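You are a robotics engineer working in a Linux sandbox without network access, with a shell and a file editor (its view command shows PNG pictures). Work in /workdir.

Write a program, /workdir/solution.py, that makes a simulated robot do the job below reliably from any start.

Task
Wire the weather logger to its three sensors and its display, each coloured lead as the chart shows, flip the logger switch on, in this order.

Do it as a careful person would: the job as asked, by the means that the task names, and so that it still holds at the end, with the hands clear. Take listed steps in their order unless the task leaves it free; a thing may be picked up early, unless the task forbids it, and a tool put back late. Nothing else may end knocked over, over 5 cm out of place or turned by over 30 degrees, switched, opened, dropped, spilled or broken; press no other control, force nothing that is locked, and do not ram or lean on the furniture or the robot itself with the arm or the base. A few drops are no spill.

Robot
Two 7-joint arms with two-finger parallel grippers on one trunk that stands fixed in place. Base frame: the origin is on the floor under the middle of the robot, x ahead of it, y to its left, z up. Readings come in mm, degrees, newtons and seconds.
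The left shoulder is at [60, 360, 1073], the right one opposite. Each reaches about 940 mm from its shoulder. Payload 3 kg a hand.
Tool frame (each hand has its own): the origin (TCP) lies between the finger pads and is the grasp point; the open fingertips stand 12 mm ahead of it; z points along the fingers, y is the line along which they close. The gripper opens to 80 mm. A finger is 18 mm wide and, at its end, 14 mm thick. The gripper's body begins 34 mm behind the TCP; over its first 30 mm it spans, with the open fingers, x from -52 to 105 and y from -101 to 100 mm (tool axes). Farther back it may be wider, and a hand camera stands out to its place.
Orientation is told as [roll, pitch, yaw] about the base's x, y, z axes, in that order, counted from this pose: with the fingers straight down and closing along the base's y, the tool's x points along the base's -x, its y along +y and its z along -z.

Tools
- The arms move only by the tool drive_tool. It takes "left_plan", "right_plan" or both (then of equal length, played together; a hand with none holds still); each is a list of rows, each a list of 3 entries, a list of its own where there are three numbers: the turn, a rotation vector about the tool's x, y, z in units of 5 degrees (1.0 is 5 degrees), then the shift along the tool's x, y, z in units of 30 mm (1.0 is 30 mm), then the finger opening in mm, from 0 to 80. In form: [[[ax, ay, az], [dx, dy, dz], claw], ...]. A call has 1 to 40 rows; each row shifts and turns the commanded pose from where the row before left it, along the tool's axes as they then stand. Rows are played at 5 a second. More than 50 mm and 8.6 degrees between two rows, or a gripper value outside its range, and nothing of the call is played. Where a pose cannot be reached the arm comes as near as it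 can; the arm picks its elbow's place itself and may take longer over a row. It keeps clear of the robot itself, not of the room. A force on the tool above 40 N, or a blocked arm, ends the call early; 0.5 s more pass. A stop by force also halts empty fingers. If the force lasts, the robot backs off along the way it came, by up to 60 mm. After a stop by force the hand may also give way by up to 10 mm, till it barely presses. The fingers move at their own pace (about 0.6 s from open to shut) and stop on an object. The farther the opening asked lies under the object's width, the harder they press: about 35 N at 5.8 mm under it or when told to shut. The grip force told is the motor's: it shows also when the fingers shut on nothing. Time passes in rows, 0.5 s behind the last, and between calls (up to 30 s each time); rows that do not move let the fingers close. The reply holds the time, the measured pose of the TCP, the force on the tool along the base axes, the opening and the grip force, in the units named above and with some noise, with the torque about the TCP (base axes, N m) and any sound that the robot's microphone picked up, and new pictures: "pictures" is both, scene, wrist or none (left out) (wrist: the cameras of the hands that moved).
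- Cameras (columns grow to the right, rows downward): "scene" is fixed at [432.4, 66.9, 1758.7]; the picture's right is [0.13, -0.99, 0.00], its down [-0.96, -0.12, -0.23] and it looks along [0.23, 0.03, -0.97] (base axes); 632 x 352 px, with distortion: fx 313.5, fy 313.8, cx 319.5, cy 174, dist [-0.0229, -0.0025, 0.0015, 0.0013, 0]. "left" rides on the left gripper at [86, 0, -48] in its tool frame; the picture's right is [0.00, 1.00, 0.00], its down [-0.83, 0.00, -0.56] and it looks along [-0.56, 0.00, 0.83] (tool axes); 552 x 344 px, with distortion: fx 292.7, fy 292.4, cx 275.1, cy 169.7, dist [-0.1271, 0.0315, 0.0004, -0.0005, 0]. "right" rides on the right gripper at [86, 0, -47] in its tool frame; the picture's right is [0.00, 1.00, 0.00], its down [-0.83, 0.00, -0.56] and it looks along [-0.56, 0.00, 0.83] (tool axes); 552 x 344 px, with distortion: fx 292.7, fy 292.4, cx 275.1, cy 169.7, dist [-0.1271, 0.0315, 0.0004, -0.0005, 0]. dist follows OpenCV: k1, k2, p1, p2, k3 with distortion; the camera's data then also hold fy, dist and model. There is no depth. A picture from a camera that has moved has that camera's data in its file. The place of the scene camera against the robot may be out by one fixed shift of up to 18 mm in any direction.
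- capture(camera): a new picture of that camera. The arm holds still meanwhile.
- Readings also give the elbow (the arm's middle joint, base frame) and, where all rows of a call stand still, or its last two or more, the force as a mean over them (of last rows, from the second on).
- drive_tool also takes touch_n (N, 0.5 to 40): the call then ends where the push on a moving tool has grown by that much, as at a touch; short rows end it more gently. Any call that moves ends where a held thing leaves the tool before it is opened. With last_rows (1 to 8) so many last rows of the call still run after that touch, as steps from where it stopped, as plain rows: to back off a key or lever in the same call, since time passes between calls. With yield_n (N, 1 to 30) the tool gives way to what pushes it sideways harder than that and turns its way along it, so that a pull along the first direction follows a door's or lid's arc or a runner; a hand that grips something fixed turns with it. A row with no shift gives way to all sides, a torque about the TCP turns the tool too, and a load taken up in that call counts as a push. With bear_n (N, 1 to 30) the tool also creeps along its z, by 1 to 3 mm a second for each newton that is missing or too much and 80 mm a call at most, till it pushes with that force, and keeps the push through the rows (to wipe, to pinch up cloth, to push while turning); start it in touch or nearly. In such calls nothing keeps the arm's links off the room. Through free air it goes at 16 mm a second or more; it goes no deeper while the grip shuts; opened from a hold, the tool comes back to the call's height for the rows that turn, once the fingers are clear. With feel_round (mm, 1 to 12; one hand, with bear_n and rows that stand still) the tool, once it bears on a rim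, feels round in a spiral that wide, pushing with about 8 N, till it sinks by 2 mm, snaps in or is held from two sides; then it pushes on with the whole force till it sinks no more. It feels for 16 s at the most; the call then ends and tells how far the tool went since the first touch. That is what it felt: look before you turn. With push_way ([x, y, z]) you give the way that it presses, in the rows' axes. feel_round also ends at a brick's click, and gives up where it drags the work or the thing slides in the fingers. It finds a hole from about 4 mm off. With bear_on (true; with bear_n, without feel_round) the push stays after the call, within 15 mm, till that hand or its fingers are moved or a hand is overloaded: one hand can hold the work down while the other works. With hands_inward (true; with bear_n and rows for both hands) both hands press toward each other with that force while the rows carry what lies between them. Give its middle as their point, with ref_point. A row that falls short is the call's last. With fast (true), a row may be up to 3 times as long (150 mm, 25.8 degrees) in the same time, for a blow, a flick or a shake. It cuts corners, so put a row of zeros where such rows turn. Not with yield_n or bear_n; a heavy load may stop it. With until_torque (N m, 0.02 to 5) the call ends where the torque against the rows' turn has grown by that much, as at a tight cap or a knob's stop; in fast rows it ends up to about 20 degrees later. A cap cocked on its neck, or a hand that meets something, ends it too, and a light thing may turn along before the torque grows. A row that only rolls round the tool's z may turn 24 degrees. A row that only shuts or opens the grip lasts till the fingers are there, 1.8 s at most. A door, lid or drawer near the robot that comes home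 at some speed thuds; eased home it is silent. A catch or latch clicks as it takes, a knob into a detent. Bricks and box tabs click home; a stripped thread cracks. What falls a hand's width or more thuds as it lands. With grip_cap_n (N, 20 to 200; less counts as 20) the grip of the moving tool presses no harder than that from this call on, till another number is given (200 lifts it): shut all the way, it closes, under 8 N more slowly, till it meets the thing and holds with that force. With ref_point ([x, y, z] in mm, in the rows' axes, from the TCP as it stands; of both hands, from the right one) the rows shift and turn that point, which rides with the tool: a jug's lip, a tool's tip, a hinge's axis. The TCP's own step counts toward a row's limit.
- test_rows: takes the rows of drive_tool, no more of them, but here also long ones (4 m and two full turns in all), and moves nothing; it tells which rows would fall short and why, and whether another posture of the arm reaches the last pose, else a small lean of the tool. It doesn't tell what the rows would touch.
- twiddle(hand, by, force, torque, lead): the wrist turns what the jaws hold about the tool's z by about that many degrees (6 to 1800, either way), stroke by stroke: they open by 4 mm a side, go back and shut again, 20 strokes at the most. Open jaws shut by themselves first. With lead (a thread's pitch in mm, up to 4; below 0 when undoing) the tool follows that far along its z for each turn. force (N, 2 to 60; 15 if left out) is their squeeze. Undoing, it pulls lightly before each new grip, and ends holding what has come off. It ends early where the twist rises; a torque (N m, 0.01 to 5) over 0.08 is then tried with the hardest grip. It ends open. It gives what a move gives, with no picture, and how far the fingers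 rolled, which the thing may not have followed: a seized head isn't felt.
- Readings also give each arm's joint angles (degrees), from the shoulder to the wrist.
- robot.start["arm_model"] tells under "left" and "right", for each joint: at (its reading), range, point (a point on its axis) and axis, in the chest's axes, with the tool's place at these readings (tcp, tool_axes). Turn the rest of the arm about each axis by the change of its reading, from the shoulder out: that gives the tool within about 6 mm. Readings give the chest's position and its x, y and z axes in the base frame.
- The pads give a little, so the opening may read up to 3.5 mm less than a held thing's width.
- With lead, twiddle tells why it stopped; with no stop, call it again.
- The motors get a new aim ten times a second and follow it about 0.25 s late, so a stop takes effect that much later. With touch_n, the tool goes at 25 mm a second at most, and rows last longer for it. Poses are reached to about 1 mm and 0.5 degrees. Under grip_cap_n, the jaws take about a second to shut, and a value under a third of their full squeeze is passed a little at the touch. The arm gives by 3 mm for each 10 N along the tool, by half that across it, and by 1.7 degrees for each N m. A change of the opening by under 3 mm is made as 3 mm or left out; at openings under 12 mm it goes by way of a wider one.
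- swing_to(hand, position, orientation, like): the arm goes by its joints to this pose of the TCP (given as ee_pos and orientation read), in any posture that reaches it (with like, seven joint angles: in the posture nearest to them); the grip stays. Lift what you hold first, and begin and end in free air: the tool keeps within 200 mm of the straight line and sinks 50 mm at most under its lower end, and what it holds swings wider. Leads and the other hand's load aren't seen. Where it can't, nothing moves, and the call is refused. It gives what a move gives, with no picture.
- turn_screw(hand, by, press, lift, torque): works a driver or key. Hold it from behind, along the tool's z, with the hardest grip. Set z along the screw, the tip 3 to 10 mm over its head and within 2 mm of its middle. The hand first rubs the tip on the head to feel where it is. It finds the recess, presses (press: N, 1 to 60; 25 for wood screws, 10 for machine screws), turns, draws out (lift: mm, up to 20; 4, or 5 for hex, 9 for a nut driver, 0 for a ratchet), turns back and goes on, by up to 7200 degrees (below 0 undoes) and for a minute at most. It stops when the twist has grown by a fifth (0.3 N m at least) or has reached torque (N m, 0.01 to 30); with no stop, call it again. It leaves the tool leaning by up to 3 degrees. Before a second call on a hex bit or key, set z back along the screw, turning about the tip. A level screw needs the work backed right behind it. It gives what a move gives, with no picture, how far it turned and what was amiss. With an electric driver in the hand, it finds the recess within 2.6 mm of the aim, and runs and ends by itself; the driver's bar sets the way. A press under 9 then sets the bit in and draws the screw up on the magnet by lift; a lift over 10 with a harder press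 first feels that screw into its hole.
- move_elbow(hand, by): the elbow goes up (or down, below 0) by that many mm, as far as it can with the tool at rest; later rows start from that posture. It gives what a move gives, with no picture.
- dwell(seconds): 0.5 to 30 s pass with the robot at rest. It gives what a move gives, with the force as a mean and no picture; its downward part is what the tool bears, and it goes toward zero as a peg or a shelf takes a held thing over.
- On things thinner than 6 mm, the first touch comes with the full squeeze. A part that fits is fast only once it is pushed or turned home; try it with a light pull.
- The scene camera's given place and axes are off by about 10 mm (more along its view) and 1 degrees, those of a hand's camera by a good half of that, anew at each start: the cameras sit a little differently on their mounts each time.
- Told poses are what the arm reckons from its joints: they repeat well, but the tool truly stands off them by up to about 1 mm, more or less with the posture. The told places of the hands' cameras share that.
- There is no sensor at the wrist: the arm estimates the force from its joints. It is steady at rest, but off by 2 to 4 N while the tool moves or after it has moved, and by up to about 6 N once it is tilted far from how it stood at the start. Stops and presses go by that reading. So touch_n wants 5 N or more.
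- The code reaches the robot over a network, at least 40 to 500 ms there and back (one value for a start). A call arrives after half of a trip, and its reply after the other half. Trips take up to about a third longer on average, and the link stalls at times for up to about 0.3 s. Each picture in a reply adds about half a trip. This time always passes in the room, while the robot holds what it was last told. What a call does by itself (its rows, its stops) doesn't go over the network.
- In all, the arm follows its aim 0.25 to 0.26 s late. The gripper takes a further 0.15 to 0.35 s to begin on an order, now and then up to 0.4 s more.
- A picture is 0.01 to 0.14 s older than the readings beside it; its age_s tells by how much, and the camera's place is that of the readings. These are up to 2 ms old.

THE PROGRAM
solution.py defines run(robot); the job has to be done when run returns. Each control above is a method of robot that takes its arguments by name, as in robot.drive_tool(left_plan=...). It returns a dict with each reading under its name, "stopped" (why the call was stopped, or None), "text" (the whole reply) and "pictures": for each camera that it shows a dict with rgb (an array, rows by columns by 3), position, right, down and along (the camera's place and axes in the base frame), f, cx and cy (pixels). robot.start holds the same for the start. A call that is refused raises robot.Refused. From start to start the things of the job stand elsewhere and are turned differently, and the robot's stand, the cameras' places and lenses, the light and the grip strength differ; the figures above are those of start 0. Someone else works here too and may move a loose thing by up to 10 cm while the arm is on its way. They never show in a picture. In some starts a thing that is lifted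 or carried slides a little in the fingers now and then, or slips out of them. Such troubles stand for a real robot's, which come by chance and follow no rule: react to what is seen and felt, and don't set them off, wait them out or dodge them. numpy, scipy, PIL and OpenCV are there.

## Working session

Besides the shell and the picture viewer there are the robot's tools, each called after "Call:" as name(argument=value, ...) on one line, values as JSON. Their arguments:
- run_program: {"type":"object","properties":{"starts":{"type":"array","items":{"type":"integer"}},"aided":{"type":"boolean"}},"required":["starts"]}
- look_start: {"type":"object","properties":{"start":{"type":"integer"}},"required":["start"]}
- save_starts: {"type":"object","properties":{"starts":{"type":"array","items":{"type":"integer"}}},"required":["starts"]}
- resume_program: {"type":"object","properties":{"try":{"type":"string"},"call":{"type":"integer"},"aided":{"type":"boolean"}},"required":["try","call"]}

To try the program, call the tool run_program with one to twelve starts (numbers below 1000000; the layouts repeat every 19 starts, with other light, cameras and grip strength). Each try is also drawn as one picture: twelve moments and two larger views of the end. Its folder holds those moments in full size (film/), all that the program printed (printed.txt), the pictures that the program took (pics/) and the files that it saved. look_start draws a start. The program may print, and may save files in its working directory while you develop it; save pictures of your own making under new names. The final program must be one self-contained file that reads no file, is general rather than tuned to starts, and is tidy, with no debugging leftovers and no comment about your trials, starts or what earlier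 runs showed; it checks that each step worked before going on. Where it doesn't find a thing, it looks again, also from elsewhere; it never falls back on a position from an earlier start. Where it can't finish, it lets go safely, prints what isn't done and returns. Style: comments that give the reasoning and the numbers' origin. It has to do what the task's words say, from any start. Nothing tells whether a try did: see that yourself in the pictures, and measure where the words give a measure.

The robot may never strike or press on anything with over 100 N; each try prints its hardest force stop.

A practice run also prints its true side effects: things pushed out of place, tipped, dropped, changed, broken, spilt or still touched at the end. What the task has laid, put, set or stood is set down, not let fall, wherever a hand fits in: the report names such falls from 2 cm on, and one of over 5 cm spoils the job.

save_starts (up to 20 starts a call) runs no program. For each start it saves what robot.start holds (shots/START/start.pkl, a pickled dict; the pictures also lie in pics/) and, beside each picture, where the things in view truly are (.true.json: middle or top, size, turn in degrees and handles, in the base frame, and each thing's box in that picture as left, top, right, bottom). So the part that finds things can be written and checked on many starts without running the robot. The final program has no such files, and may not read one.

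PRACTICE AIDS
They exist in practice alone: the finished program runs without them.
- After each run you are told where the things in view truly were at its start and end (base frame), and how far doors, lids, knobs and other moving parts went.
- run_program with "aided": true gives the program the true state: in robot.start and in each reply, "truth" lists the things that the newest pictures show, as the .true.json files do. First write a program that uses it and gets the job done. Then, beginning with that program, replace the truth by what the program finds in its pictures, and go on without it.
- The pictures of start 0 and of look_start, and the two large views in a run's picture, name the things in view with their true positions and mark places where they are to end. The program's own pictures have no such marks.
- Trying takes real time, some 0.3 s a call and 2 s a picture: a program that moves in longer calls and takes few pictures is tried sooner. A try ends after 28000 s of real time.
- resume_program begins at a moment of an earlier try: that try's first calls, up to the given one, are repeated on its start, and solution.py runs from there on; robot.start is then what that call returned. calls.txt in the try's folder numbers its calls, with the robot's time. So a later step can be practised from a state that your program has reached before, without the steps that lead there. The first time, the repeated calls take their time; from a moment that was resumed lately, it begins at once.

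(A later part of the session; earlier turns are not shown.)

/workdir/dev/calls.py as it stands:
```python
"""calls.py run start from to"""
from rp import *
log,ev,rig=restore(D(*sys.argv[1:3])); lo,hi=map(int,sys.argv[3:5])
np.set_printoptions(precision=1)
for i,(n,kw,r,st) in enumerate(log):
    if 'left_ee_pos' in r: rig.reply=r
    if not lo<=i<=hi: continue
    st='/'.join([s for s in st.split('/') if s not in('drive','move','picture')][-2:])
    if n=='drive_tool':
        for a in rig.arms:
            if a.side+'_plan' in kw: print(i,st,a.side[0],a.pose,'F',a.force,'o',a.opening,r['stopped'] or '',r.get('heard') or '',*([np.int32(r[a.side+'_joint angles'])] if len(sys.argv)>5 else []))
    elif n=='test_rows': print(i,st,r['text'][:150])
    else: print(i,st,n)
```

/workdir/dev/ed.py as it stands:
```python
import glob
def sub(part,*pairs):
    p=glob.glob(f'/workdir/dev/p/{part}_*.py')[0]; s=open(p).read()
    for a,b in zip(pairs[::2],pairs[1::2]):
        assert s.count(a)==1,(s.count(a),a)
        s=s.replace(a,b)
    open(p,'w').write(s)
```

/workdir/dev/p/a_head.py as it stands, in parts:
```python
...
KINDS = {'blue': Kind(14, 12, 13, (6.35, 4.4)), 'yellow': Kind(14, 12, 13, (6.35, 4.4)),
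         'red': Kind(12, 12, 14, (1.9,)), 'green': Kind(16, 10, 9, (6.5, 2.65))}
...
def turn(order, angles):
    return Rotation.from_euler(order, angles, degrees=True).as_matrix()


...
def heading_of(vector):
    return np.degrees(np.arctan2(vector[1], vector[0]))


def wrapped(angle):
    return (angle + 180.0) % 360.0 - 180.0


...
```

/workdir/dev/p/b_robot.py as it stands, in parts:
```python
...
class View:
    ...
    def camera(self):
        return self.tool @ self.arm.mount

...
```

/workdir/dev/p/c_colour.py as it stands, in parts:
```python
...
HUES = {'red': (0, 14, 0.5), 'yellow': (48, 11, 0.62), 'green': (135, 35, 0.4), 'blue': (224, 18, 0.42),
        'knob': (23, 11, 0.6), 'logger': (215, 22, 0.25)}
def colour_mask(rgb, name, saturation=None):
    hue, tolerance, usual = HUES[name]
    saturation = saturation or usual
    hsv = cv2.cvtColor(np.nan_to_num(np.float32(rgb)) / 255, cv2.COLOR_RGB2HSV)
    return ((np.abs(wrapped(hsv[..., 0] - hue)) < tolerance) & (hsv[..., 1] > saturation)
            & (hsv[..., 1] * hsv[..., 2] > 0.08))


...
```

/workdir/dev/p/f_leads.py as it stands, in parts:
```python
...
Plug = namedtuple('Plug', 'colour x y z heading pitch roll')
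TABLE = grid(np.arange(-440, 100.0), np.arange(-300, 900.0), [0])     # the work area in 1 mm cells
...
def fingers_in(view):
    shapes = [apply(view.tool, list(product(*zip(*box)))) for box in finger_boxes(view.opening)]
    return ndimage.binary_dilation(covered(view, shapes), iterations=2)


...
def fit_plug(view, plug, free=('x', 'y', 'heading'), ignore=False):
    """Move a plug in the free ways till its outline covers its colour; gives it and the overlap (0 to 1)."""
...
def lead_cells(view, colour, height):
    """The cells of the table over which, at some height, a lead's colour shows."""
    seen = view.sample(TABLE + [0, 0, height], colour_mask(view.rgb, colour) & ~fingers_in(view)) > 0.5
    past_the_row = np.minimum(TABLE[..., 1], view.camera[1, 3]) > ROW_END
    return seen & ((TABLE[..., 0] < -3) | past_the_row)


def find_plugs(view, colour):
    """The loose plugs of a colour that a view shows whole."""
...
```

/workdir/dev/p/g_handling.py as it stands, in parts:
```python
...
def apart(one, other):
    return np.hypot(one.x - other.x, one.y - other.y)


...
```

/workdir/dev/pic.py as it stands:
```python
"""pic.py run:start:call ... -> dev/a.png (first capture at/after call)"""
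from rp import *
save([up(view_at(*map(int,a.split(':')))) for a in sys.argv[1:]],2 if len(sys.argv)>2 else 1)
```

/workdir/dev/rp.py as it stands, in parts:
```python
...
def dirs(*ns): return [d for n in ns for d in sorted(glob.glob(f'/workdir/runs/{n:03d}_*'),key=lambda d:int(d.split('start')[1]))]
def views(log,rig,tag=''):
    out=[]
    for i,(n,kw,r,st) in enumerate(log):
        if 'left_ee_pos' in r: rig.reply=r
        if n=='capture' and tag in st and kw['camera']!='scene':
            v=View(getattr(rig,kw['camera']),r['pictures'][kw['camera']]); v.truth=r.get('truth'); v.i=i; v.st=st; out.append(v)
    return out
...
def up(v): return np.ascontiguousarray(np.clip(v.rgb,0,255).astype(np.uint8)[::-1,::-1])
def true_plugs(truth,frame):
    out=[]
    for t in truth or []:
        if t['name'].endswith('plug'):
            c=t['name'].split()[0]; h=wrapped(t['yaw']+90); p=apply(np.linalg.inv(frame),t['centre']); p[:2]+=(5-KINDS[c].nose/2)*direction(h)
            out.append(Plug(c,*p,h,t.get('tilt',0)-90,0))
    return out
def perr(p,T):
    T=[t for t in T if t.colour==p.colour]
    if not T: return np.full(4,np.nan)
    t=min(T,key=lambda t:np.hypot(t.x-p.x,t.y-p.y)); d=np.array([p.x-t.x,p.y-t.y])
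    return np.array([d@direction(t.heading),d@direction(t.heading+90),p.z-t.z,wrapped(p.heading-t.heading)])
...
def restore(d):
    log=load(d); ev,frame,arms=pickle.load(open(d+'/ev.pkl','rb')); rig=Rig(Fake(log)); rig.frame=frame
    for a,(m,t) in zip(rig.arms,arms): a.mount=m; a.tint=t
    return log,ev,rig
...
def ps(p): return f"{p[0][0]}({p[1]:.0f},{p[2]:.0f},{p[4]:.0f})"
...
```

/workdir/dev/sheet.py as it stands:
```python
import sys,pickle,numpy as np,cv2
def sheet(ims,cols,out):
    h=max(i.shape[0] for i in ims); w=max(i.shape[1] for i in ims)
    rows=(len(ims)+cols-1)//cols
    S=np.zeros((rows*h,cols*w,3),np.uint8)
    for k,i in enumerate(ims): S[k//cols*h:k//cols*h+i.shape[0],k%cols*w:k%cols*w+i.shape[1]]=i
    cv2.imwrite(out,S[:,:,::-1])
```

```bash
cd /workdir; cat > dev/col2.py <<'E'
from rp import *
S={c:[] for c in KINDS}
for d in dirs(*map(int,sys.argv[1:])):
    log,ev,rig=restore(d); V={v.i:v for v in views(log,rig,'measure')}; last=None
    for e in ev:
        if e[0]!='measure' or e[1] not in V: continue
        p=Plug(*e[2][1])
        if last and apart(last,p)<5: continue
        last=p; v=V[e[1]]; S[p.colour].append((v,p,true_plugs(v.truth,rig.frame)))
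for c in KINDS:
    h,t,_=HUES[c]
    for s in {'red':(.25,.3,.35,.4,.45),'yellow':(.4,.45,.5,.55,.6),'green':(.2,.25,.3,.35,.4),'blue':(.3,.36,.42,.48)}[c]:
        HUES[c]=(h,t,s); A=[]
        for v,p,T in S[c]:
            q,o=fit_plug(v,p); A.append([o,*perr(q,T)[[0,1,3]]])
        A=np.array(A); print(c,s,len(A),'overlap min',A[:,0].min().round(2),'med',np.median(A[:,0]).round(2),'err mean',np.nanmean(A[:,1:],0),'sd',np.nanstd(A[:,1:],0))
E
python3 dev/col2.py 11 12
```

```text
blue 0.3 27 overlap min 0.94 med 0.95 err mean [ 0.03 -0.07 -0.18] sd [0.58 0.42 0.43]
blue 0.36 27 overlap min 0.94 med 0.96 err mean [-0.05 -0.07 -0.17] sd [0.55 0.42 0.39]
blue 0.42 27 overlap min 0.94 med 0.96 err mean [-0.11 -0.06 -0.17] sd [0.57 0.42 0.38]
blue 0.48 27 overlap min 0.94 med 0.96 err mean [-0.18 -0.07 -0.17] sd [0.57 0.41 0.39]
yellow 0.4 35 overlap min 0.87 med 0.93 err mean [-0.58 -0.06  0.05] sd [0.76 0.5  0.64]
yellow 0.45 35 overlap min 0.88 med 0.94 err mean [-0.63 -0.06  0.06] sd [0.73 0.51 0.67]
yellow 0.5 35 overlap min 0.89 med 0.94 err mean [-0.64 -0.05  0.06] sd [0.73 0.52 0.66]
yellow 0.55 35 overlap min 0.89 med 0.94 err mean [-0.68 -0.03  0.08] sd [0.7  0.52 0.63]
yellow 0.6 35 overlap min 0.87 med 0.94 err mean [-0.74 -0.03  0.14] sd [0.71 0.56 0.69]
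red 0.25 37 overlap min 0.91 med 0.95 err mean [-0.29 -0.14 -0.24] sd [0.61 0.52 0.49]
red 0.3 37 overlap min 0.91 med 0.95 err mean [-0.32 -0.14 -0.23] sd [0.62 0.52 0.5 ]
red 0.35 37 overlap min 0.91 med 0.95 err mean [-0.36 -0.13 -0.23] sd [0.62 0.52 0.5 ]
red 0.4 37 overlap min 0.91 med 0.95 err mean [-0.43 -0.13 -0.25] sd [0.63 0.51 0.5 ]
red 0.45 37 overlap min 0.91 med 0.95 err mean [-0.5  -0.13 -0.24] sd [0.64 0.51 0.5 ]
green 0.2 35 overlap min 0.73 med 0.94 err mean [-0.11  0.01  0.16] sd [0.64 0.58 0.91]
green 0.25 35 overlap min 0.73 med 0.94 err mean [-0.19  0.01  0.15] sd [0.65 0.58 0.92]
green 0.3 35 overlap min 0.73 med 0.94 err mean [-0.26  0.02  0.16] sd [0.63 0.59 0.92]
green 0.35 35 overlap min 0.72 med 0.94 err mean [-0.32  0.02  0.15] sd [0.62 0.59 0.93]
green 0.4 35 overlap min 0.71 med 0.94 err mean [-0.37  0.04  0.15] sd [0.63 0.59 0.92]
```

```bash
cd /workdir; python3 dev/calls.py 12 21 371 386 | cut -c1-170; python3 dev/calls.py 12 29 370 377 | cut -c1-170; python3 dev/pic.py 12:21:371 12:29:371
```

```text
371 measure/look capture
372 shift_plug/pick l [-142.8  -74.5   42.    -0.1 -120.2] F [-2.  -1.8  1.1] o 21.3  
373 shift_plug/pick l [-143.1  -74.9   17.    -0.1 -120.3] F [-1.2 -0.3  1.2] o 21.3  
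374 pick/grip l [-143.   -74.8   17.1    0.2 -120.3] F [-2.4 -0.   0.3] o 13.2  
375 shift_plug/carry l [-143.   -73.9   39.2   -0.1 -120.8] F [-1.7 -1.5 -0.6] o 13.2  
376 shift_plug/carry l [-158.   -28.7   48.5    0.8 -100. ] F [ 4.6 -1.2  1.7] o 13.2 stopped in row 6 (left hand): the force on the tool passed its limit at 64 N (the re
377 shift_plug/carry l [-156.8  -24.5   51.7    1.4  -97.4] F [ 7.1 -2.7 -1.2] o 13.2 stopped in row 1 (left hand): the force on the tool changed by as much as was asked;
378 attempt/put_down l [-154.7  -26.7   18.     1.3  -97.8] F [11.5 -7.8  4. ] o 13.2  
379 put_down/grip l [-151.   -29.7   21.2    1.5  -97.9] F [ 2.4 -2.   0.6] o 20.4  
380 attempt/put_down l [-155.1  -25.8   45.     1.4  -97.5] F [11.2 -8.5 -0.7] o 20.4  
381 attempt/rest l [-142.6  -30.5  130.6    2.5  -98. ] F [11.5 -5.9 -7.1] o 19.8 stopped in row 4 (left hand): the force on the tool passed its limit at 49 N (the readin
382 attempt/rest l [-154.2  -34.7  126.1    3.3  -98. ] F [11.9 -5.5 -7.5] o 7.8 stopped in row 2 (left hand): the force on the tool passed its limit at 48 N (the reading
383 attempt/rest l [-138.9  -38.7  151.4    4.4  -97.8] F [10.2 -4.8 -8.5] o 13.8 stopped in row 3 (left hand): the force on the tool passed its limit at 49 N (the readin
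384 rest/swing swing_to
385 survey/travel l [-109.3    0.1  157.5    5.   -87.6] F [  6.6 -10.7 -10. ] o 5.4 stopped in row 2 (left hand): the force on the tool passed its limit at 63 N (the rea
386 survey/travel l [-107.2   -2.7  155.8    5.1  -87.1] F [  5.7  -8.  -10. ] o 21.3 stopped in row 1 (left hand): the force on the tool changed by as much as was asked;
370 rake_plug/travel r [-85.2 -94.4  99.4  -0.1   0. ] F [-2.3 -2.2 -2.9] o 0.0  
371 measure/look capture
372 fetch/rake_plug r [-41.8 -97.8  53.7  24.1  -0.3] F [-3.  -0.8 -2.5] o 0.0  
373 fetch/rake_plug r [ -20.6 -101.4   30.3   24.1    0.1] F [-0.6 -2.9 -1.5] o 0.0 stopped in row 2 (right hand): the force on the tool changed by as much as was asked; 
374 attempt/rest r [-200.  -364.6  321.7  -15.3   -0.1] F [-1.3 -2.  -1. ] o 0.0  
375 attempt/rest r [-200.  -364.4  321.7  -15.3   -0.1] F [-1.4 -2.7 -0.6] o 0.0  
376 attempt/rest r [-200.  -364.6  321.7  -15.    -0.4] F [-1.2 -2.1  0.4] o 0.0  
377 rest/swing swing_to
```

View /workdir/dev/a.png

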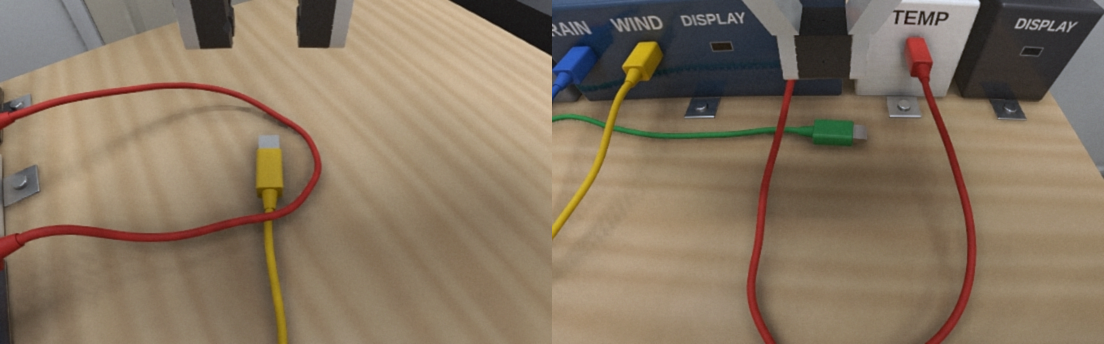

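```bash
cd /workdir/dev; cp -r p p_011; python3 - <<'E'
from ed import sub
sub('c',"""# Hue (degrees), its tolerance and the least saturation. The wood has a hue near 30 and stays
# under 0.6 in saturation; the logger's blue is duller than the lead's.
HUES = {'red': (0, 14, 0.5), 'yellow': (48, 11, 0.62), 'green': (135, 35, 0.4), 'blue': (224, 18, 0.42),""",
"""# Hue (degrees), its tolerance and the least saturation, which is about 0.12 under that of a plug
# in glare. The wood has a hue near 35 and a saturation under 0.4.
HUES = {'red': (0, 14, 0.35), 'yellow': (48, 11, 0.5), 'green': (135, 35, 0.3), 'blue': (224, 18, 0.4),""")
sub('f',"""def fit_plug(view, plug, free=('x', 'y', 'heading'), ignore=False):
    \"\"\"Move a plug in the free ways till its outline covers its colour; gives it and the overlap (0 to 1).\"\"\"
    def moved(values):
        return plug._replace(**dict(zip(free, values)))
""","""def fit_plug(view, plug):
    \"\"\"Shift and turn a plug till its outline covers its colour; gives the overlap (0 to 1) and the plug.\"\"\"
    def moved(values):
        return plug._replace(x=values[0], y=values[1], heading=wrapped(values[2]))
""",
"""    values = np.array([*(getattr(plug, name) for name in free), 0.0])
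""","""    hidden = np.any([fingers_in(view), *(colour_mask(view.rgb, c) for c in KINDS if c != plug.colour)], 0)
    values = np.array([plug.x, plug.y, plug.heading, 0.0])
""","~(fingers_in(view) | ignore)","~hidden","return plug, 0.0","return 0.0, plug",
"return moved(values), (model & seen).sum() / ((model | seen).sum() + 1.0)","return (model & seen).sum() / ((model | seen).sum() + 1.0), moved(values)",
"""        around = TABLE[cells & ~blob] - middle
        if (around[np.linalg.norm(around, axis=1) < 40] @ axis).sum() > 0:      # the cord leaves at the rear
            axis = -axis
        guess = Plug(colour, *middle[:2], KINDS[colour].height / 2, heading_of(axis), 0.0, 0.0)
        plug, overlap = fit_plug(view, guess)
""","""        overlap, plug = max(fit_plug(view, Plug(colour, *middle[:2], KINDS[colour].height / 2, heading_of(way)))
                            for way in (axis, -axis))
""",
"""# The middle of a plug's body, the way its nose points, and how far it is tipped from lying flat.
Plug = namedtuple('Plug', 'colour x y z heading pitch roll')""","""Plug = namedtuple('Plug', 'colour x y z heading')       # the middle of its body, and the way its nose points""",
"turn('xyz', [plug.roll, plug.pitch, plug.heading])","turn('z', plug.heading)")
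E
sed -i "s/out.append(Plug(c,\*p,h,t.get('tilt',0)-90,0))/out.append(TPlug(c,*p,h,t.get('tilt',0)-90))/; s/^def true_plugs/TPlug=namedtuple('TPlug','colour x y z heading pitch')\ndef true_plugs/" rp.py
cat > sv.py <<'E'
"""sv.py runs: survey detection vs truth, stray colour cells"""
from rp import *
from multiprocessing import Pool
def one(d):
    log,ev,rig=restore(d); out=[]; O=[]; n=0; miss=[]; bad=[]; stray={c:0 for c in KINDS}
    for v in views(log,rig,'survey')[:44]:
        T=true_plugs(v.truth,rig.frame)
        for c in KINDS:
            F=find_plugs(v,c)
            for p in F:
                e=perr(p,T); n+=1; O.append(fit_plug(v,p)[0])
                if not(np.abs(e[:2]).max()<7 and abs(e[3])<10): bad.append((v.i,ps(p),e.round().tolist()))
            for t in T:
                if t.colour==c and t.z<20 and abs(t.y-v.camera[1,3])<265 and not any(apart(t,p)<10 for p in F): miss.append((v.i,ps(t)))
            if v.arm.side=='right' and not any(t['name'].startswith(c) for t in v.truth): stray[c]=max(stray[c],int(lead_cells(v,c,2).sum()))
    return d[-8:],n,np.percentile(O,[0,5,50]).round(2),'bad',bad[:5],'miss',len(miss),miss[:6],stray
with Pool(4) as P:
    for r in P.map(one,dirs(*map(int,sys.argv[1:]))): print(*r)
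E
cd ..; nproc; time python3 dev/sv.py 11 12
```

```text
2
1_start3 149 [0.74 0.78 0.87] bad [(86, 'g(-49,215,-86)', [-6.0, -3.0, -0.0, -176.0]), (256, 'g(-99,381,84)', [-4.0, 1.0, -0.0, 176.0]), (406, 'g(-99,381,86)', [-4.0, 2.0, -0.0, 178.0])] miss 0 [] {'blue': 0, 'yellow': 0, 'red': 0, 'green': 0}
1_start5 169 [0.75 0.79 0.86] bad [] miss 0 [] {'blue': 0, 'yellow': 0, 'red': 0, 'green': 0}
1_start7 148 [0.76 0.8  0.86] bad [(178, 'g(-103,384,85)', [-9.0, -0.0, -0.0, 177.0])] miss 0 [] {'blue': 0, 'yellow': 0, 'red': 0, 'green': 0}
1_start9 152 [0.73 0.79 0.87] bad [] miss 0 [] {'blue': 0, 'yellow': 0, 'red': 0, 'green': 0}
_start19 239 [0.75 0.79 0.86] bad [(104, 'b(-235,372,94)', [-9.0, -1.0, -2.0, 176.0]), (195, 'g(-108,296,87)', [-6.0, -2.0, -1.0, 178.0]), (200, 'g(-107,296,87)', [-6.0, -1.0, -1.0, 178.0]), (205, 'b(-235,372,94)', [-9.0, -1.0, -2.0, 176.0]), (205, 'g(-107,296,86)', [-6.0, -1.0, -1.0, 177.0])] miss 3 [(53, 'g(-20,289,83)'), (116, 'g(-20,289,83)'), (116, 'g(-71,-112,-97)')] {'blue': 0, 'yellow': 0, 'red': 0, 'green': 0}
_start21 208 [0.71 0.8  0.85] bad [(113, 'g(-63,206,-85)', [-5.0, 0.0, -1.0, -171.0]), (346, 'y(-89,-71,-96)', [-10.0, -2.0, -1.0, 0.0])] miss 0 [] {'blue': 0, 'yellow': 0, 'red': 0, 'green': 0}
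_start23 166 [0.76 0.8  0.86] bad [(243, 'g(-107,381,85)', [-4.0, -0.0, -1.0, 178.0]), (274, 'g(-108,381,84)', [-4.0, -1.0, -1.0, 177.0]), (317, 'g(-108,382,86)', [-5.0, -1.0, -1.0, 179.0]), (326, 'g(-108,381,82)', [-4.0, -0.0, -1.0, 175.0]), (369, 'g(-108,381,85)', [-4.0, -1.0, -1.0, 178.0])] miss 0 [] {'blue': 0, 'yellow': 0, 'red': 0, 'green': 0}
_start25 188 [0.73 0.78 0.87] bad [(245, 'g(-82,383,87)', [-6.0, 1.0, -0.0, 176.0])] miss 0 [] {'blue': 0, 'yellow': 0, 'red': 0, 'green': 0}
_start29 148 [0.76 0.78 0.84] bad [(97, 'r(-206,384,-86)', [-7.0, 1.0, -0.0, 0.0]), (116, 'r(-207,384,-87)', [-7.0, 0.0, -0.0, -1.0]), (121, 'r(-207,384,-87)', [-8.0, 0.0, -0.0, -1.0]), (149, 'g(-9,313,83)', [8.0, -1.0, -0.0, -0.0])] miss 1 [(47, 'g(-11,304,83)')] {'blue': 0, 'yellow': 0, 'red': 0, 'green': 0}
_start30 191 [0.77 0.8  0.87] bad [(49, 'y(-10,293,91)', [-8.0, 1.0, -0.0, 1.0])] miss 6 [(47, 'y(-10,301,90)'), (49, 'y(-15,-103,-85)'), (116, 'y(-15,-103,-85)'), (139, 'y(3,426,-22)'), (532, 'g(-99,81,-49)'), (543, 'g(-110,80,-57)')] {'blue': 0, 'yellow': 0, 'red': 0, 'green': 0}
real	6m15.215s
user	11m29.979s
sys	0m17.198s
```

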